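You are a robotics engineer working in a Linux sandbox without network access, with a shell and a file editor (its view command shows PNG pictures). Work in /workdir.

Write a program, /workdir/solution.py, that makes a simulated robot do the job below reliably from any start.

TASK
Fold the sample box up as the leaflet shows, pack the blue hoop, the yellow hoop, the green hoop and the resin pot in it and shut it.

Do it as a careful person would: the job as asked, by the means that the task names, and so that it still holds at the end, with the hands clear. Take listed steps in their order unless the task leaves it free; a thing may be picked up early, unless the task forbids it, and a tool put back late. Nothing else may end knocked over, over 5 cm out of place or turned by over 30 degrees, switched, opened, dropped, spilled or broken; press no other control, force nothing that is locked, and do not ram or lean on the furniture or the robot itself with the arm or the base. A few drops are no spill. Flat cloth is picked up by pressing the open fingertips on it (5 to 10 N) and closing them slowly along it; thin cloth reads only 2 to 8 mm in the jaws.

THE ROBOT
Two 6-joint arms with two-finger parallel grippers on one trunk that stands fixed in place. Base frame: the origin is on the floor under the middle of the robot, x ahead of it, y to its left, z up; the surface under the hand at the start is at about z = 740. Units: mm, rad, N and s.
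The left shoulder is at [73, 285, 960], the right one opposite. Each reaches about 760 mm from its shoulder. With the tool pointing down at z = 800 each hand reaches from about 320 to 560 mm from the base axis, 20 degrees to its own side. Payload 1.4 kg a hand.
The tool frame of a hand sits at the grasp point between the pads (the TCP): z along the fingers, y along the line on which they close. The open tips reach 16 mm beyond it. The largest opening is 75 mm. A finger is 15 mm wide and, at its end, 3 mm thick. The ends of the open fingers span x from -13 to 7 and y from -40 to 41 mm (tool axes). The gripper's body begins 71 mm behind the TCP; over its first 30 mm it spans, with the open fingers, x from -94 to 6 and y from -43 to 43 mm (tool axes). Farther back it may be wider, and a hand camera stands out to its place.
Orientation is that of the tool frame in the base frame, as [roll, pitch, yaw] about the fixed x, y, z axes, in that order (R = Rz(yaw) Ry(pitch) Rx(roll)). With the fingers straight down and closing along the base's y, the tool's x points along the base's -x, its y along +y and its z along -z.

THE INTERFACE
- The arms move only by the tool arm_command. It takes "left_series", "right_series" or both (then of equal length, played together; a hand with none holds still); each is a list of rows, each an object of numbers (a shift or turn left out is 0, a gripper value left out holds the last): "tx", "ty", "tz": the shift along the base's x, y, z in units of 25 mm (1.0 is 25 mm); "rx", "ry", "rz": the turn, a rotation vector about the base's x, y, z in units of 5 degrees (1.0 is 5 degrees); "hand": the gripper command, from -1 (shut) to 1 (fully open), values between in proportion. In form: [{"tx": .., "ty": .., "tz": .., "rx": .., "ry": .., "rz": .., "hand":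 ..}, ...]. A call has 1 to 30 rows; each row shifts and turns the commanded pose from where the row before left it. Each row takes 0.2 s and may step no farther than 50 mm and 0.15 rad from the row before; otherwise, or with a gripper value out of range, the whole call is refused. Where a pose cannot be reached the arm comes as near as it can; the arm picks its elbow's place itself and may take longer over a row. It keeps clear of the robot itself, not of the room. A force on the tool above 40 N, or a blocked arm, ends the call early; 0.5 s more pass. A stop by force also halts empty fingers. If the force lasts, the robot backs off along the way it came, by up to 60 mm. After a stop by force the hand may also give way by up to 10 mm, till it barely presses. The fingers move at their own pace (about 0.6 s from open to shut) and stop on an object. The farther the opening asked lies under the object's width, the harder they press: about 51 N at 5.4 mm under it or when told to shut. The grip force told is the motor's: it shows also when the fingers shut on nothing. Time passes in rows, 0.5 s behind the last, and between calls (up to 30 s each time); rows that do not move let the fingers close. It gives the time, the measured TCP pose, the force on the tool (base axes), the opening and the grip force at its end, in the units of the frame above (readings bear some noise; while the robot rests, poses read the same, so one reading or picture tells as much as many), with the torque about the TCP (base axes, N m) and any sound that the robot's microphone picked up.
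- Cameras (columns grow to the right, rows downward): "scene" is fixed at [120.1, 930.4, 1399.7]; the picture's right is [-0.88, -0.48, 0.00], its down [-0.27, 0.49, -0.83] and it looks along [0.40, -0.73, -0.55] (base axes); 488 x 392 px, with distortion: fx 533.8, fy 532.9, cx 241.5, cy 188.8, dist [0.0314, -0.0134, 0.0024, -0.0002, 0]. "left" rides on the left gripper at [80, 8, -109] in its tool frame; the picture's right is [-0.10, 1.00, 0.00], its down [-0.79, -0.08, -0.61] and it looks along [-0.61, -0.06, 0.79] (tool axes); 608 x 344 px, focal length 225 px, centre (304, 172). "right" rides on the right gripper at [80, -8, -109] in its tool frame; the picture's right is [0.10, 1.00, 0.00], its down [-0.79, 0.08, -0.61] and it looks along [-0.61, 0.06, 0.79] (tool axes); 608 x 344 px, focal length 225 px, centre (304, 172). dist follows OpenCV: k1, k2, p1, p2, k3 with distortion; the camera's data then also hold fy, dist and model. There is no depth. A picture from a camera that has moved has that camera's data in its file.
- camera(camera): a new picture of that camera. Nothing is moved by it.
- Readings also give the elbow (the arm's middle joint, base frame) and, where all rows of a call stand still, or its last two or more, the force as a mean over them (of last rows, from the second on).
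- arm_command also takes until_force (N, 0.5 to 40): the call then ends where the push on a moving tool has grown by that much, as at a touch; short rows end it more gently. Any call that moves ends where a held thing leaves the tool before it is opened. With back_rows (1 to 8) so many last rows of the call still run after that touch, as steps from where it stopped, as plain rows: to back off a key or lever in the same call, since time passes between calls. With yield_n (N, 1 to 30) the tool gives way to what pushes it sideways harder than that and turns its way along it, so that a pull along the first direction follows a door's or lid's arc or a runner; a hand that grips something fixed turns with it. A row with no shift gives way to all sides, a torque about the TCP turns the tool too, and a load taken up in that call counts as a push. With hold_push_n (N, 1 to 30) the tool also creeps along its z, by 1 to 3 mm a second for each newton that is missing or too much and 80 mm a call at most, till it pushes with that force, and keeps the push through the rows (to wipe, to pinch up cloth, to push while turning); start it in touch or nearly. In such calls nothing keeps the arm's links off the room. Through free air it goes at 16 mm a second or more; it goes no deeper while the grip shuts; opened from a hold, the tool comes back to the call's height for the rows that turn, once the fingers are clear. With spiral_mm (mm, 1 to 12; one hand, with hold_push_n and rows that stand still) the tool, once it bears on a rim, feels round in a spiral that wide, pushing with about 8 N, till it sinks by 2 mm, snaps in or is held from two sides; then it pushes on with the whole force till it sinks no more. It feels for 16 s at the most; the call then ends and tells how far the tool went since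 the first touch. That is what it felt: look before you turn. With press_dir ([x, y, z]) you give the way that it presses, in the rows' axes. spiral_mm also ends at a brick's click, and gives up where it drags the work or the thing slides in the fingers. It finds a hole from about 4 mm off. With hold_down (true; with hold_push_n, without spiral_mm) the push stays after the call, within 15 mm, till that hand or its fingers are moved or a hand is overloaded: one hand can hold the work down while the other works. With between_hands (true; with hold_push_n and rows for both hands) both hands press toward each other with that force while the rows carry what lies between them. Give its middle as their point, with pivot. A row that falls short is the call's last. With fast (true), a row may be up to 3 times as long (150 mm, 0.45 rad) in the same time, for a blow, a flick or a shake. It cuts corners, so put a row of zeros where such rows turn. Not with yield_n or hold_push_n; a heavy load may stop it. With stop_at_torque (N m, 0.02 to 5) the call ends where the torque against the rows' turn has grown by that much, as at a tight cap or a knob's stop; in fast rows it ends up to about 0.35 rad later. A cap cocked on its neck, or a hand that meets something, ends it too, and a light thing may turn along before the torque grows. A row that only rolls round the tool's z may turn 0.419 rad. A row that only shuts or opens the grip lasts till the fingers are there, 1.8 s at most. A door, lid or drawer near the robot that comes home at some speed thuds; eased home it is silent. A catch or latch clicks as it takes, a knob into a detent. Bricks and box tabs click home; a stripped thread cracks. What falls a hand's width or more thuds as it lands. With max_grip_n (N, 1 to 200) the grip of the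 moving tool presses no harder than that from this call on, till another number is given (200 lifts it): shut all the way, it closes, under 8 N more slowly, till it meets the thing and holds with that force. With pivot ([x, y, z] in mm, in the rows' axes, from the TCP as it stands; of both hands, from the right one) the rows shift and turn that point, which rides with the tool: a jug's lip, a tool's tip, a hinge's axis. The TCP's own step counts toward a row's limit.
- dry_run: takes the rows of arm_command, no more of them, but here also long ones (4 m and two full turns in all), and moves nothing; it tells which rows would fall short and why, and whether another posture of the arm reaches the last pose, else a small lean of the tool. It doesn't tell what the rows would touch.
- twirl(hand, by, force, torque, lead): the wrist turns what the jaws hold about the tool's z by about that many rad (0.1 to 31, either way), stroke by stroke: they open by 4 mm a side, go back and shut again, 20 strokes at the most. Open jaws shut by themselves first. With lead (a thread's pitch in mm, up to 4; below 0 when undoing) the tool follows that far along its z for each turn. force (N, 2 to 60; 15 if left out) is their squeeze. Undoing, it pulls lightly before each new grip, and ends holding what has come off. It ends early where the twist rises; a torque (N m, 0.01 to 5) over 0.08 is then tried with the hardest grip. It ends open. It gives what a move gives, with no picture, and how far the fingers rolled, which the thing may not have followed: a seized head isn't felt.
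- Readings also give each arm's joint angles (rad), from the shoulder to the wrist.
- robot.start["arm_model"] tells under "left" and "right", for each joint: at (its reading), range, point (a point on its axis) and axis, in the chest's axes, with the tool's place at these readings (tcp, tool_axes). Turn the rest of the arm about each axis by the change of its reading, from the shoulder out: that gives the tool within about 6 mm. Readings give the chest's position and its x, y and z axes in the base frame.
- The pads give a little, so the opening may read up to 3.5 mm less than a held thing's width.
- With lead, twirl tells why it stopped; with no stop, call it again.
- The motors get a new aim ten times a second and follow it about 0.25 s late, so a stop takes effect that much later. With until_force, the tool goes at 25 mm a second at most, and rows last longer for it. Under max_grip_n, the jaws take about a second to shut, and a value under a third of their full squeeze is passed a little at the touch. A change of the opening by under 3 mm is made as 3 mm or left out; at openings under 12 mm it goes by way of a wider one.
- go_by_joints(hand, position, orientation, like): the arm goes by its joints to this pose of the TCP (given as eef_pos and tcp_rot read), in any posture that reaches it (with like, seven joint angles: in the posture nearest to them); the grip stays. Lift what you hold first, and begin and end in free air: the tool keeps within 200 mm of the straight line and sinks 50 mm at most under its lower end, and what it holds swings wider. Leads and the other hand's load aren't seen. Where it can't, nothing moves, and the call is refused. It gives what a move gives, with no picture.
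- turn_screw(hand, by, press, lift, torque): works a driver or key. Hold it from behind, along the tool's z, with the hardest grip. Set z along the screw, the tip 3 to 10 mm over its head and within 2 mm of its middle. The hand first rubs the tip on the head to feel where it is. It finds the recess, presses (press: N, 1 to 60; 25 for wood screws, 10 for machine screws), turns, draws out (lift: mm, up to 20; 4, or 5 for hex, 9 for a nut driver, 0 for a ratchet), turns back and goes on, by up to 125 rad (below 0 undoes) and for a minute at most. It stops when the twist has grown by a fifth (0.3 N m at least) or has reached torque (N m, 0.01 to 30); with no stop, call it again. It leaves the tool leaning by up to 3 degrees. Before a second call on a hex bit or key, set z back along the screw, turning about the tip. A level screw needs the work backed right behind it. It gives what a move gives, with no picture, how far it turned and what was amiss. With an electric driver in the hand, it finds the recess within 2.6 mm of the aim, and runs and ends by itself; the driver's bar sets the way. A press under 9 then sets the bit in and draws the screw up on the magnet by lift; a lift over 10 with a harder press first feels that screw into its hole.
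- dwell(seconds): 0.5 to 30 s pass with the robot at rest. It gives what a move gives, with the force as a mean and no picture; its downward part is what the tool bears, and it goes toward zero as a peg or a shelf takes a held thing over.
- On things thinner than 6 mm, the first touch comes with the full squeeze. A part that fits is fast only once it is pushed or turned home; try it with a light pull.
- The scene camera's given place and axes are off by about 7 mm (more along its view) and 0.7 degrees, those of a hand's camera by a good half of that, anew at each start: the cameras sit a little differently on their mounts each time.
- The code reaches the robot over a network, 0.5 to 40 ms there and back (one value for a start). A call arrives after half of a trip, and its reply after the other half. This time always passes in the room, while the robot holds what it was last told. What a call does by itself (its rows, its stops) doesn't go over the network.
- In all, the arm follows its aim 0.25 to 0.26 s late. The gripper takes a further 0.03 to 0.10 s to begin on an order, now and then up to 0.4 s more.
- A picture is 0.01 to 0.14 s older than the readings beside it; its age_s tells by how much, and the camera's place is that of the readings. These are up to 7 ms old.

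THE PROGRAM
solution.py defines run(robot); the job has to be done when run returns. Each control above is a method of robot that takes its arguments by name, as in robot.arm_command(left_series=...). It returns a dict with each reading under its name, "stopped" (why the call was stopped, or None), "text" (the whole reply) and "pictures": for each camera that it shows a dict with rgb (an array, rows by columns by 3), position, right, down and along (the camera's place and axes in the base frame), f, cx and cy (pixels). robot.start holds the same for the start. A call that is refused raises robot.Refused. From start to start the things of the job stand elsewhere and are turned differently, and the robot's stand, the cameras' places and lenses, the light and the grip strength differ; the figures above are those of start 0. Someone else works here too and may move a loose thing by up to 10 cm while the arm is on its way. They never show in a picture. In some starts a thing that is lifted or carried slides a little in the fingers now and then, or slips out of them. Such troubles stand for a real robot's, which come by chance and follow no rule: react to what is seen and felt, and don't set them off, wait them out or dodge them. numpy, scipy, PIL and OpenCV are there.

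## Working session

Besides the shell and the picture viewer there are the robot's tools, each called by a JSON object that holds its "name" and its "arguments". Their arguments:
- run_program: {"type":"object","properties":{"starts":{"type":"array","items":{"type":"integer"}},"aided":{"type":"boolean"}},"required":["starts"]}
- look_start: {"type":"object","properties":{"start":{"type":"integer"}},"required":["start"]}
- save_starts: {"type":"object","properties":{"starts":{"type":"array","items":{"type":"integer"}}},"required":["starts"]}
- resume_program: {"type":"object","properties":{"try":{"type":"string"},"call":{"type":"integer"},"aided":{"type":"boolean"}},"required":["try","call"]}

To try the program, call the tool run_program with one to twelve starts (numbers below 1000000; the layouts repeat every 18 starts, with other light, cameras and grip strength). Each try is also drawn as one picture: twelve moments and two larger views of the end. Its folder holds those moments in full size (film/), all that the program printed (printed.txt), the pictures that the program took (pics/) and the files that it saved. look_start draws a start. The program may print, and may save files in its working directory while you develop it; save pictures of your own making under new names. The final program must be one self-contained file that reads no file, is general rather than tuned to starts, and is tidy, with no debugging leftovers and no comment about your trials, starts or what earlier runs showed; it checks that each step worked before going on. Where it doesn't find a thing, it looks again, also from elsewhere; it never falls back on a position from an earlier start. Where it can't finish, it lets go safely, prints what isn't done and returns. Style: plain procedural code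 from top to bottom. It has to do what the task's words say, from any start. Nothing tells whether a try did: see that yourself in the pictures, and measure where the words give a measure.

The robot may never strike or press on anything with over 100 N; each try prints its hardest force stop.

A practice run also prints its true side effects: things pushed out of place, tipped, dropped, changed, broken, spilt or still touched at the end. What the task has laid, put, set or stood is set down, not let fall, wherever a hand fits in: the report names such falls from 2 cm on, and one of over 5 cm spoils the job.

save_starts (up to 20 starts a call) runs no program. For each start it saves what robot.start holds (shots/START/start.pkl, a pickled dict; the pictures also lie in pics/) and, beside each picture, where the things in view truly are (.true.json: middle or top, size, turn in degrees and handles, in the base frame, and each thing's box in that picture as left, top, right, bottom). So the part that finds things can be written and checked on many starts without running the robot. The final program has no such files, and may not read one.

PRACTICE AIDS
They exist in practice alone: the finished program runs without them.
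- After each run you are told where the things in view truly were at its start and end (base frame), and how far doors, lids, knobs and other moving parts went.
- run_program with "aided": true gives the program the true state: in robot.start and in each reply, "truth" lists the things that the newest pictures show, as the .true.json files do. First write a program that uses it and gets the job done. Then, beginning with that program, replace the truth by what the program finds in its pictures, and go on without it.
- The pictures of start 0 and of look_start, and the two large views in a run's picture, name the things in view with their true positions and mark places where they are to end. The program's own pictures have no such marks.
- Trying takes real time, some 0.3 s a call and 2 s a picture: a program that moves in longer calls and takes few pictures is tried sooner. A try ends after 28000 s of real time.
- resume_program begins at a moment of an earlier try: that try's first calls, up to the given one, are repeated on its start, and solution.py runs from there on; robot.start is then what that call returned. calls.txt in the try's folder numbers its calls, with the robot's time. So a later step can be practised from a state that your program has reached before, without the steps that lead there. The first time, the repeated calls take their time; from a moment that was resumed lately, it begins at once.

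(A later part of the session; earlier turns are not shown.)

{"name": "resume_program", "arguments": {"try": "054_start0", "call": 494, "aided": true}}

```text
start 0: the program ran to its end; ended at 878 s after 40 calls; force stops 1, the hardest at 42 N; side effects: sample box lid is still touched; sample box flap is still touched; picture: runs/055_start0/film.png
truly, at the start (base frame, mm): sample box middle [375.0, 17.0, 741.0], turned -80.0 degrees; blue hoop middle [428.0, -212.0, 758.0], turned 169.0 degrees; sample box inside top [377.0, 17.0, 743.0], turned -80.0 degrees; yellow hoop middle [350.0, -197.0, 758.0], turned 169.0 degrees; green hoop middle [413.0, -295.0, 758.0], turned 169.0 degrees; resin pot middle [334.0, -280.0, 759.0], turned 169.0 degrees; sample box front wall middle [283.0, 1.0, 741.0], turned to -0.0 degrees (shut 90.0, open 0.0); sample box wall top middle [256.0, -3.0, 741.0], turned to -0.0 degrees (shut 90.0, open 0.0); sample box inner wall middle [230.0, -8.0, 741.0], turned to -0.0 degrees (shut 90.0, open 0.0); sample box left front ear middle [263.0, 110.0, 741.0], turned to -0.0 degrees (shut 90.0, open 0.0); sample box right front ear middle [300.0, -108.0, 741.0], turned to -0.0 degrees (shut 90.0, open 0.0); sample board middle [381.0, -246.0, 744.0], turned 169.0 degrees; sample box left side middle [357.0, 126.0, 741.0], turned to 0.0 degrees (shut 90.0, open 0.0); sample box right side middle [394.0, -92.0, 741.0], turned to 0.0 degrees (shut 90.0, open 0.0); sample box back wall middle [467.0, 33.0, 741.0], turned to -0.0 degrees (shut 90.0, open 0.0); sample box left back ear middle [448.0, 141.0, 741.0], turned to 0.0 degrees (shut 90.0, open 0.0)
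truly, at the end (base frame, mm): sample box middle [379.0, -61.0, 741.0], turned -2.0 degrees; blue hoop middle [428.0, -212.0, 758.0], turned 169.0 degrees; sample box inside top [379.0, -60.0, 743.0], turned -2.0 degrees; yellow hoop middle [350.0, -197.0, 758.0], turned 169.0 degrees; resin pot middle [334.0, -280.0, 759.0], turned 169.0 degrees; sample box lid flap middle [377.0, -121.0, 852.0], turned to -9.9 degrees (shut 90.0, open 0.0); sample box lid middle [379.0, -47.0, 815.0], turned to 71.6 degrees (shut 90.0, open 0.0); sample box wall top middle [377.0, -127.0, 789.0], turned to 91.1 degrees (shut 90.0, open 0.0); sample box inner wall middle [377.0, -124.0, 766.0], turned to 88.1 degrees (shut 90.0, open 0.0); sample box front wall middle [377.0, -131.0, 766.0], turned to 89.4 degrees (shut 90.0, open 0.0); sample box left lid wing middle [297.0, -54.0, 800.0], turned to 90.1 degrees (shut 90.0, open 0.0); sample box right lid wing middle [461.0, -59.0, 800.0], turned to 90.4 degrees (shut 90.0, open 0.0); sample box right front ear middle [434.0, -129.0, 766.0], turned to 89.6 degrees (shut 90.0, open 0.0); sample box back wall middle [380.0, 10.0, 766.0], turned to 84.6 degrees (shut 90.0, open 0.0); sample box left side middle [292.0, -59.0, 766.0], turned to 89.7 degrees (shut 90.0, open 0.0); sample box right side middle [465.0, -64.0, 766.0], turned to 89.7 degrees (shut 90.0, open 0.0)
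truly, parts that move: sample box front wall turns from 90 (shut) to 0 (open) degrees: -0 at the start, -0 to 90.5 on the way, 89.4 at the end; sample box wall top turns from 90 (shut) to 0 (open) degrees: -0 at the start, -0 to 91.1 on the way, 91.1 at the end; sample box inner wall turns from 90 (shut) to 0 (open) degrees: -0 at the start, -0 to 90 on the way, 88.1 at the end; sample box left front ear turns from 90 (shut) to 0 (open) degrees: -0 at the start, -0 to -0 on the way, -0 at the end; sample box right front ear turns from 90 (shut) to 0 (open) degrees: -0 at the start, -0 to 90 on the way, 89.6 at the end; sample box left side turns from 90 (shut) to 0 (open) degrees: 0 at the start, 0 to 89.7 on the way, 89.7 at the end; sample box right side turns from 90 (shut) to 0 (open) degrees: 0 at the start, 0 to 89.7 on the way, 89.7 at the end; sample box back wall turns from 90 (shut) to 0 (open) degrees: -0 at the start, -0.1 to 90.5 on the way, 84.6 at the end
(1, 0, 0) r cost 0 m 0.64 gap 77 z [30.  0.] cam 90
(1, -20) l cost 1071 m -0.07 gap 68 z [ -5. -20.] cam 92
(1, -10, 0) l cost 9 m 0.49 gap 12 z [-31. -10.] cam 95
-0.6480256654818533
2.6
UNREACHABLE -0.07 [0.8 0.9 1.  1.6 2.4 0.8]
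503 l aim [126.    0.  160.3] err [ 8.1 -7.6  5.7] F [4.7 4.1 3.4] o 2.8 16.3  | fw=90 iw=90 llw=90 ls=89 l=19 lf=68 rfe=90 rlw=90 rs=89 wt=89 386 -29 741 -1 0
505 l aim [208.6  17.1 136. ] err [ 0.2 -6.6  0.3] F [ 0.8  0.  -0.9] o 29.6 0.1  | fw=90 iw=90 llw=90 ls=89 l=4 lf=78 rfe=90 rlw=90 rs=89 wt=89 384 -28 741 0 0
SAVED under call 507
[ 3.8 -4.4 -0.2] lid=13.1 lid flap=78.3 left lid wing=90.1 right lid wing=90.5
[ 2.4 -1.6 -1.2] lid=14.8 lid flap=78.3 left lid wing=90.1 right lid wing=90.5
[ 3.8 -2.9 -1.6] lid=44.4 lid flap=78.3 left lid wing=90.1 right lid wing=90.5
[ 5.8 -2.5 -0.5] back wall=90.5 lid=55.4 lid flap=81.7 left lid wing=90.1 right lid wing=90.5
[ 9.7 -1.6  4.6] back wall=90.5 lid=60.0 lid flap=87.7 left lid wing=90.1 right lid wing=90.5
[13.8 -0.2 10.3] back wall=90.5 lid=60.7 lid flap=85.7 left lid wing=90.1 right lid wing=90.5
TEXT 522 stopped in row 3 (left hand): the force on the tool passed its limit at 42 N (the readings are from after the stop); the commanded pose is now the measured one
[0. 0. 0.] back wall=87.6 lid=63.4 lid flap=84.7 left lid wing=90.1 right lid wing=90.5
SAVED entered call 523
525 l aim [-37.   -0.   52.5] err [-6.4  1.4 -0.3] F [ 5.4  1.5 12.3] o 0.0 0.0  | bw=90 fw=89 iw=88 llw=90 l=89 lf=-23 rfe=90 rlw=90 rs=89 wt=91 382 -48 741 -1 0
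[]
back wall=89.6 lid=94.1 lid flap=-79.8 left lid wing=90.1 right lid wing=90.4
[]
back wall=89.6 lid=94.1 lid flap=-79.8 left lid wing=90.1 right lid wing=90.4
back wall=84.6 lid=71.6 lid flap=-9.9 left lid wing=90.1 right lid wing=90.4
```

```bash
cd /workdir; python3 -c "
import cv2,glob,numpy as np
fs=sorted(glob.glob('runs/055_start0/pics/*right.png'))[:2]
ims=[cv2.imread(f)[::-1,::-1] for f in fs]
sc=[cv2.resize(cv2.imread(f)[40:316,:],(608,344)) for f in sorted(glob.glob('runs/055_start0/pics/*scene.png'))[3:6:2]]
cv2.imwrite('v/a.png',np.vstack([np.hstack(ims),np.hstack(sc)]));print(fs)"
```

```text
['runs/055_start0/pics/586_right.png', 'runs/055_start0/pics/591_right.png']
```

View /workdir/v/a.png

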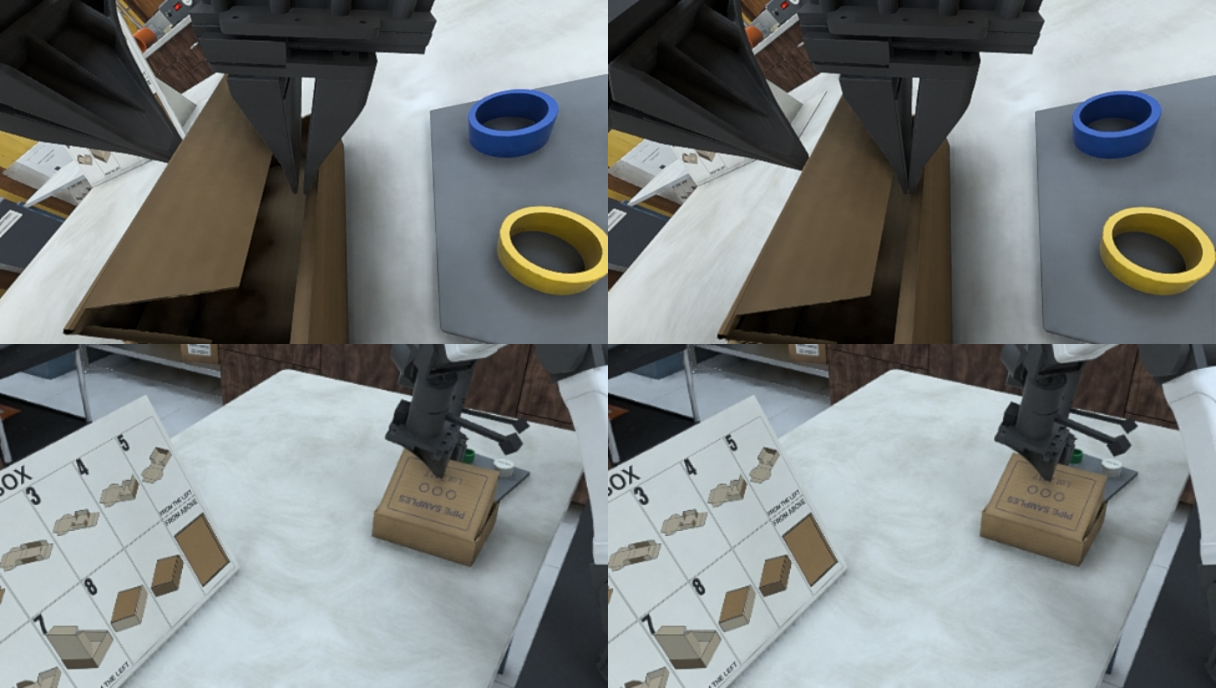

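```bash
cd /workdir && wc -l *.py
```

```text
   27 dev.py
   33 kin.py
  128 lib.py
    3 offline.py
   85 prim.py
  382 prim2.py
    8 show.py
    5 solution.py
   15 t1.py
   20 t2.py
   62 t3.py
   38 t4.py
   23 t5.py
   26 t6.py
   21 t7.py
   12 t8.py
   37 t9.py
  925 total
```

```bash
cd /workdir && cat lib.py kin.py t9.py
```

```text
import numpy as np, pickle, cv2
from scipy.spatial.transform import Rotation as Rot
from kin import *
np.set_printoptions(precision=1,suppress=True,linewidth=200)
D=np.pi/180
DOWN=np.diag([-1.,1,-1])
S={}; SEEN={'right joints allow a turn','left joints allow a turn '}
TIP=np.array([2.5,0,16])
LAG=np.array([.03,.25,.17,.72,.75,.65])*D
def rv(R): return Rot.from_matrix(R).as_rotvec()
def ex(w): return Rot.from_rotvec(w).as_matrix()
def ortho(M): u,_,v=np.linalg.svd(M); return u@v
MR={'left':ortho(np.array([[-.097,.995,0],[-.787,-.077,-.612],[-.609,-.06,.791]]).T)}; MR['right']=MR['left']*[[-1,1,1],[1,-1,-1],[-1,1,1]]
MT={h:np.array([80,-7.8*SG[h],-109.2]) for h in SG}
def tool(yaw,tilt,roll=0): return rz(yaw*D)@ry(-tilt*D)@DOWN@rz(roll*D)
def pose(h,r=None):
    r=r or S['last']
    return np.array(r[h+'_eef_pos']),Rot.from_euler('xyz',r[h+'_tcp_rot']).as_matrix()
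def sag(h,q):
    a=q[1]+q[2]; b=a+q[3]
    return D*np.array([0,0,-.7*np.sin(a-BEND),.75*np.sin(b)*np.sin(q[4]),-.3*np.cos(b)*np.cos(q[4])*-1,0])
def true_fk(h,q,c):
    p,R=fk(h,q+c[:6]*D+sag(h,q)); return p+c[6:9],R
def true_cam(h,q,c):
    p,R=true_fk(h,q,c); return p+R@(MT[h]+c[12:15]),R@ex(c[9:12]*D)@MR[h]
def pic_q(h,p):
    R=ortho(np.array([p['right'],p['down'],p['along']]).T)@MR[h].T
    return ik(h,p['position']-R@MT[h],R)[0]
def want(h,tip,R):
    c=S['cal'][h]; q0=ik(h,np.array(tip)-R@TIP-c[6:9],R)[0]; q=q0-c[:6]*D
    return q-sag(h,q-sag(h,q))
def margin(q): return min((q-LO).min(),(HI-q).min(),q[2]-BEND-.05)
def now(h):
    p,R=true_fk(h,ik(h,*pose(h))[0],S['cal'][h]); return p+R@TIP,R
def init(robot,cal=None,state=None):
    S['robot']=robot; S['last']=robot.start; S['n']=0; S['cal']=cal or {h:np.zeros(15) for h in SG}
    S['cmd']={h:pose(h) for h in SG}; S['aim']={h:now(h) for h in SG}; S['dir']={h:np.zeros(6) for h in SG}; S['bias']={h:np.zeros(6) for h in SG}
    S['F']={h:np.zeros(3) for h in SG}; S['truth']={}
    if state: S.update(pickle.load(open(state,'rb')))
def save(name):
    pickle.dump({k:v for k,v in S.items() if k not in ('robot','last')},open(name+'.pkl','wb')); print('SAVED',name,'call',S['n'])
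def call(name,**kw):
    r=getattr(S['robot'],name)(**kw); S['n']+=1
    if name!='camera': S['last']=r
    if 'truth' in r: S['truth']={t['name'].replace('sample box ',''):t for t in r['truth']}
    return r
KP=np.array([250,250,220,18,14,9.])
def plan(h,pts,step,turn):
    p0,R0=S['aim'][h]; F0=S['F'][h]; out=[]; o0=S['last'][h+'_opening']
    for p,R,*X in pts:
        p=p0 if p is None else np.array(p,float); R=R0 if R is None else R; w=rv(R@R0.T); F=np.array(X[0],float) if X else np.zeros(3)
        o=X[1] if len(X)>1 else None
        n=int(max(np.linalg.norm(p-p0)/step,np.linalg.norm(w)/turn,np.linalg.norm(F-F0)/4))+1
        out+=[(p0+(p-p0)*k/n,ex(w*k/n)@R0,F0+(F-F0)*k/n,None if o is None else o0+(o-o0)*k/n) for k in range(1,n+1)]; p0,R0,F0=p,R,F; o0=o0 if o is None else o
    return out
def rows(h,way):
    out=[]; q0=want(h,*S['aim'][h]); worst=1
    for p,R,F,o in way:
        q=want(h,p,R)
        S['dir'][h]=np.clip(S['dir'][h]+(q-q0)/(.25*D),-1,1); q0=q
        give=jac(h,q,TIP)[:3].T@F/1000/KP if F.any() else 0
        qq=q+LAG*S['dir'][h]+S['bias'][h]+give; worst=min(worst,margin(qq))
        P,Q=fk(h,np.clip(qq,LO+[0,0,BEND,0,0,0]+.005,HI-.005)); P0,Q0=S['cmd'][h]
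        out.append(dict(zip(['tx','ty','tz','rx','ry','rz'],map(float,np.r_[(P-P0)/25,rv(Q@Q0.T)/D/5]))))
        S['cmd'][h]=(P,Q); S['aim'][h]=(p,R); S['F'][h]=F
        if o is not None: out[-1]['hand']=float(np.clip(o/37.5-1,-1,1))
    if worst<0: print('UNREACHABLE',round(worst,2),qq.round(2))
    return out
def after(h,r,say,free,reset):
    for l in r['text'].split('\n'):
        if ':' not in l[:22] or 'sound' in l or 'click' in l:
            if l.strip() and l[:25] not in SEEN and 'as was asked' not in l: print('TEXT',S['n'],l[:260]); SEEN.add('' if 'click' in l or 'short' in l else l[:25])
    p,R=now(h); a=S['aim'][h]
    if say: print(S['n'],h[0],'aim',tobox(a[0]),'err',S['B'][1].T@(p-a[0]),'F',S['B'][1].T@r[h+'_wrist_force'],'o',r[h+'_opening'],r[h+'_grip_force'],(r['stopped'] or '')[:85],end=' ')
    if r['stopped'] or reset or h+' hand out of reach' in r['text']: S['cmd'][h]=pose(h); S['aim'][h]=(p,R); S['dir'][h]=np.zeros(6); S['bias'][h]=np.zeros(6); S['F'][h]=np.zeros(3)
    elif free: S['bias'][h]+=.7*(want(h,*a)-ik(h,*pose(h))[0])
def path(h,pts,hand=None,step=25,turn=.09,say=True,free=False,**kw):
    rs=rows(h,plan(h,pts,step,turn))
    if hand is not None: rs[0]['hand']=hand
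    for i in range(0,len(rs),30):
        r=call('arm_command',**{h+'_series':rs[i:i+30]},**kw)
        if r['stopped'] or 'out of reach' in r['text']: break
    after(h,r,say,free,'hold_push_n' in kw)
    if say: ang()
    return r
def both(L,Rr,hands=(None,None),step=25,turn=.09,say=True,free=False,**kw):
    rs={}
    for h,pts,g in zip(SG,(L,Rr),hands):
        rs[h]=rows(h,plan(h,pts,step,turn))
        if g is not None: rs[h][0]['hand']=g
    n=max(map(len,rs.values()))
    for h in SG: rs[h]+=[{}]*(n-len(rs[h]))
    for i in range(0,n,30):
        r=call('arm_command',**{h+'_series':rs[h][i:i+30] for h in SG},**kw)
        if r['stopped']: break
    for h in SG: after(h,r,say,free,False)
    if say: ang()
    return r
def move(h,p,R=None,F=(0,0,0),**kw): return path(h,[(p,R,S['B'][1]@F)],**kw)
def grip(h,v,**kw): return call('arm_command',**{h+'_series':[{'hand':v}]},**kw)
def pic(c,name=None):
    r=call('camera',camera=c); p=r['pictures'][c]
    if name: pickle.dump(dict(p,hand=c,truth=r.get('truth'),cal=S['cal']),open(name+'.pkl','wb'))
    return p
def setbox(c,yaw): S['B']=(np.array([c[0],c[1],740.]),rz(yaw*D)); S['yaw']=yaw
def W(u,v,z): return S['B'][0]+S['B'][1]@[u,v,z]
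def tobox(p): return S['B'][1].T@(p-S['B'][0])
def T(yaw,tilt,roll=0): return tool(yaw+S['yaw'],tilt,roll)
def ang(*names):
    t=S['truth']; b=t.get('sample box',{})
    print('|',' '.join(f"{''.join(w[0] for w in n.split())}={t[n]['now']:.0f}" for n in sorted(t) if 'now' in t[n] and abs(t[n]['now'])>.5),*[int(x) for x in b.get('centre',[])+[b.get('yaw',0),b.get('tilt',0)]])
def jac(h,q,pt):
    """tip velocity and turn per joint"""
    p,R=fk(h,q); out=[]
    for e in np.eye(6)*1e-5:
        p1,R1=fk(h,q+e); out.append(np.r_[(p1+R1@pt-p-R@pt),rv(R1@R.T)]/1e-5)
    return np.array(out).T
def cmdq(h,p,R,F=None):
    q=want(h,p,R)
    return q if F is None else q+jac(h,q,TIP)[:3].T@F/1000/KP
def travel(h,p,R,o=None,low=None,say=False):
    """joint-space move between two free poses"""
    c=S['cal'][h]; p0,R0=S['aim'][h]; q0,q1=want(h,p0,R0),want(h,p,R); low=min(p0[2],p[2]) if low is None else low
    n=int(max(abs(q1-q0).max()/.07,np.linalg.norm(rv(R@R0.T))/.07,np.linalg.norm(p-p0)/25))+1; way=[]
    for k in range(1,n+1):
        P,Q=true_fk(h,q0+(q1-q0)*k/n,c); P=P+Q@TIP; P[2]=max(P[2],low); way.append((P,Q))
    way[-1]=(p,R)
    return path(h,way,hand=None if o is None else o/37.5-1,step=45,turn=.14,free=True,say=say,max_grip_n=200)
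import numpy as np
from scipy.spatial.transform import Rotation as Rot
LO=np.array([-2.583,-1.536,0.035,-1.536,0.035,-2.059]); HI=np.array([3.019,2.059,3.054,1.536,3.107,2.059])
def rx(a): c,s=np.cos(a),np.sin(a); return np.array([[1,0,0],[0,c,-s],[0,s,c]])
def ry(a): c,s=np.cos(a),np.sin(a); return np.array([[c,0,s],[0,1,0],[-s,0,c]])
def rz(a): c,s=np.cos(a),np.sin(a); return np.array([[c,-s,0],[s,c,0],[0,0,1]])
SG={'left':-1,'right':1}
FORE=np.hypot(245,60); BEND=np.arctan2(60,245)
def fk(h,q,full=False):
    g=SG[h]; b=np.array([60,-300*g,960.]); A=rz(g*q[0])
    s=b+A@[20,0,0]; e=s+A@ry(q[1])@[0,0,264]; w=e+A@ry(q[1]+q[2]-BEND)@[0,0,FORE]
    B=A@ry(q[1]+q[2]+q[3]); c=w+B@[0,0,74]
    R=B@rx(g*(q[4]-np.pi/2))@rz(g*q[5])
    p=c+R@[44,0,166.4]
    return (p,R,(s,e,w,c)) if full else (p,R)
def ik(h,p,R):
    g=SG[h]; c=np.asarray(p)-R@[44,0,166.4]-[60,-300*g,960.]
    a=np.arctan2(c[1],c[0]); M=rz(-a)@R; z=M[:,2]
    pit=np.arctan2(z[0],z[2])%(2*np.pi); b=-np.arcsin(np.clip(z[1],-1,1))
    N=rx(-b)@ry(-pit)@M
    r=np.hypot(c[0],c[1])-20-74*np.sin(pit); zz=c[2]-74*np.cos(pit); d=np.hypot(r,zz)
    k=(d*d-264**2-FORE**2)/(2*264*FORE); e=np.arccos(np.clip(k,-1,1))
    q2=np.arctan2(r,zz)-np.arctan2(FORE*np.sin(e),264+FORE*np.cos(e)); q3=e+BEND
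    q=np.array([g*a,q2,q3,pit-q2-q3,np.pi/2+g*b,g*np.arctan2(N[1,0],N[0,0])])
    return q,min((q-LO).min(),(HI-q).min(),(264+FORE-d)/100)
if __name__=='__main__':
    from dev import *
    for i in (0,1,8,16):
        s=start(i)
        for h in SG:
            q=np.delete(s[h+'_joint angles'],2); p,R=fk(h,q); R0=Rot.from_euler('xyz',s[h+'_tcp_rot'])
            print(h,(p-s[h+'_eef_pos']).round(1),np.degrees((Rot.from_matrix(R)*R0.inv()).as_rotvec()).round(2),(ik(h,p,R)[0]-q).round(4))
    print(fk('left',[0.257, 0.483, 1.339, 1.307, 1.58, 0.274]),Rot.from_euler('xyz',[3.136, 0.014, -3.124]).as_matrix())
from dev import *
from kin import *
D=np.pi/180
def ikv(h,p,R):
    g=SG[h]; c=p-R@np.array([44,0,166.4])-[60,-300*g,960.]
    a=np.arctan2(c[...,1],c[...,0]); ca,sa=np.cos(a)[...,None],np.sin(a)[...,None]
    X=ca*R[...,0,:]+sa*R[...,1,:]; Y=ca*R[...,1,:]-sa*R[...,0,:]; Z=R[...,2,:]+0*X
    pit=np.arctan2(X[...,2],Z[...,2])%(2*np.pi); b=-np.arcsin(np.clip(Y[...,2],-1,1))
    n0=np.cos(pit)*X[...,0]-np.sin(pit)*Z[...,0]; n1=np.cos(b)*Y[...,0]+np.sin(b)*(np.sin(pit)*X[...,0]+np.cos(pit)*Z[...,0])
    r=np.hypot(c[...,0],c[...,1])-20-74*np.sin(pit); zz=c[...,2]-74*np.cos(pit); d=np.hypot(r,zz)
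    e=np.arccos(np.clip((d*d-264**2-FORE**2)/(2*264*FORE),-1,1))
    q2=np.arctan2(r,zz)-np.arctan2(FORE*np.sin(e),264+FORE*np.cos(e))
    q=np.stack([g*a,q2,e+BEND,pit-q2-e-BEND,np.pi/2+g*b,g*np.arctan2(n1,n0)],-1)
    return q,np.minimum(np.minimum(q-LO,HI-q).min(-1),(264+FORE-d)/150)
def frame(e,s,t,lam):
    z=np.array([0,0,1.]); a=np.cross(e,z); y=s*e
    return Rot.from_rotvec(a*t*D).as_matrix()@np.array([np.cross(y,-z),y,-z]).T@ry(-lam*D)
PAN={'ls':((0,86.5),(0,1)),'rs':((0,-86.5),(0,-1)),'in':((-121,0),(-1,0)),'lw':((195,81.7),(0,1)),'rw':((195,-81.7),(0,-1)),'fl':((245.4,0),(1,0))}
def best(c,yaw,name,tmax):
    B=rz(yaw*D); O=B@np.r_[PAN[name][0],0]+[*c,742]; e=B@np.r_[PAN[name][1],0]; out=[]
    for h in SG:
        o=(-9,)
        for s in (1,-1):
            for lam in range(-20,41,10):
                ts=np.array([-3,15,30,tmax]); Rs=np.array([frame(e,s,t,lam) for t in ts])
                P=O+Rs@np.array([-2.5,s*26,-16]); m=ikv(h,P,Rs)[1].min()
                o=max(o,(round(m,2),s,lam))
        out.append(o)
    return out
if __name__=='__main__':
  print(frame(np.array([0,1.,0]),1,0,30)[:,2])
  for i in range(18):
    t=truth(i)['sample box']; c=t['centre'][:2]; yaw=t['yaw']+90
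    print(i,[int(x) for x in c+[yaw]],end=' ')
    for n in PAN:
        b=best(c,yaw,n,45); print(n,*[f"{h}{m:.2f}/{l}" for h,(m,s,l) in zip('LR',b) if m>.03],end=' | ')
    print()
```

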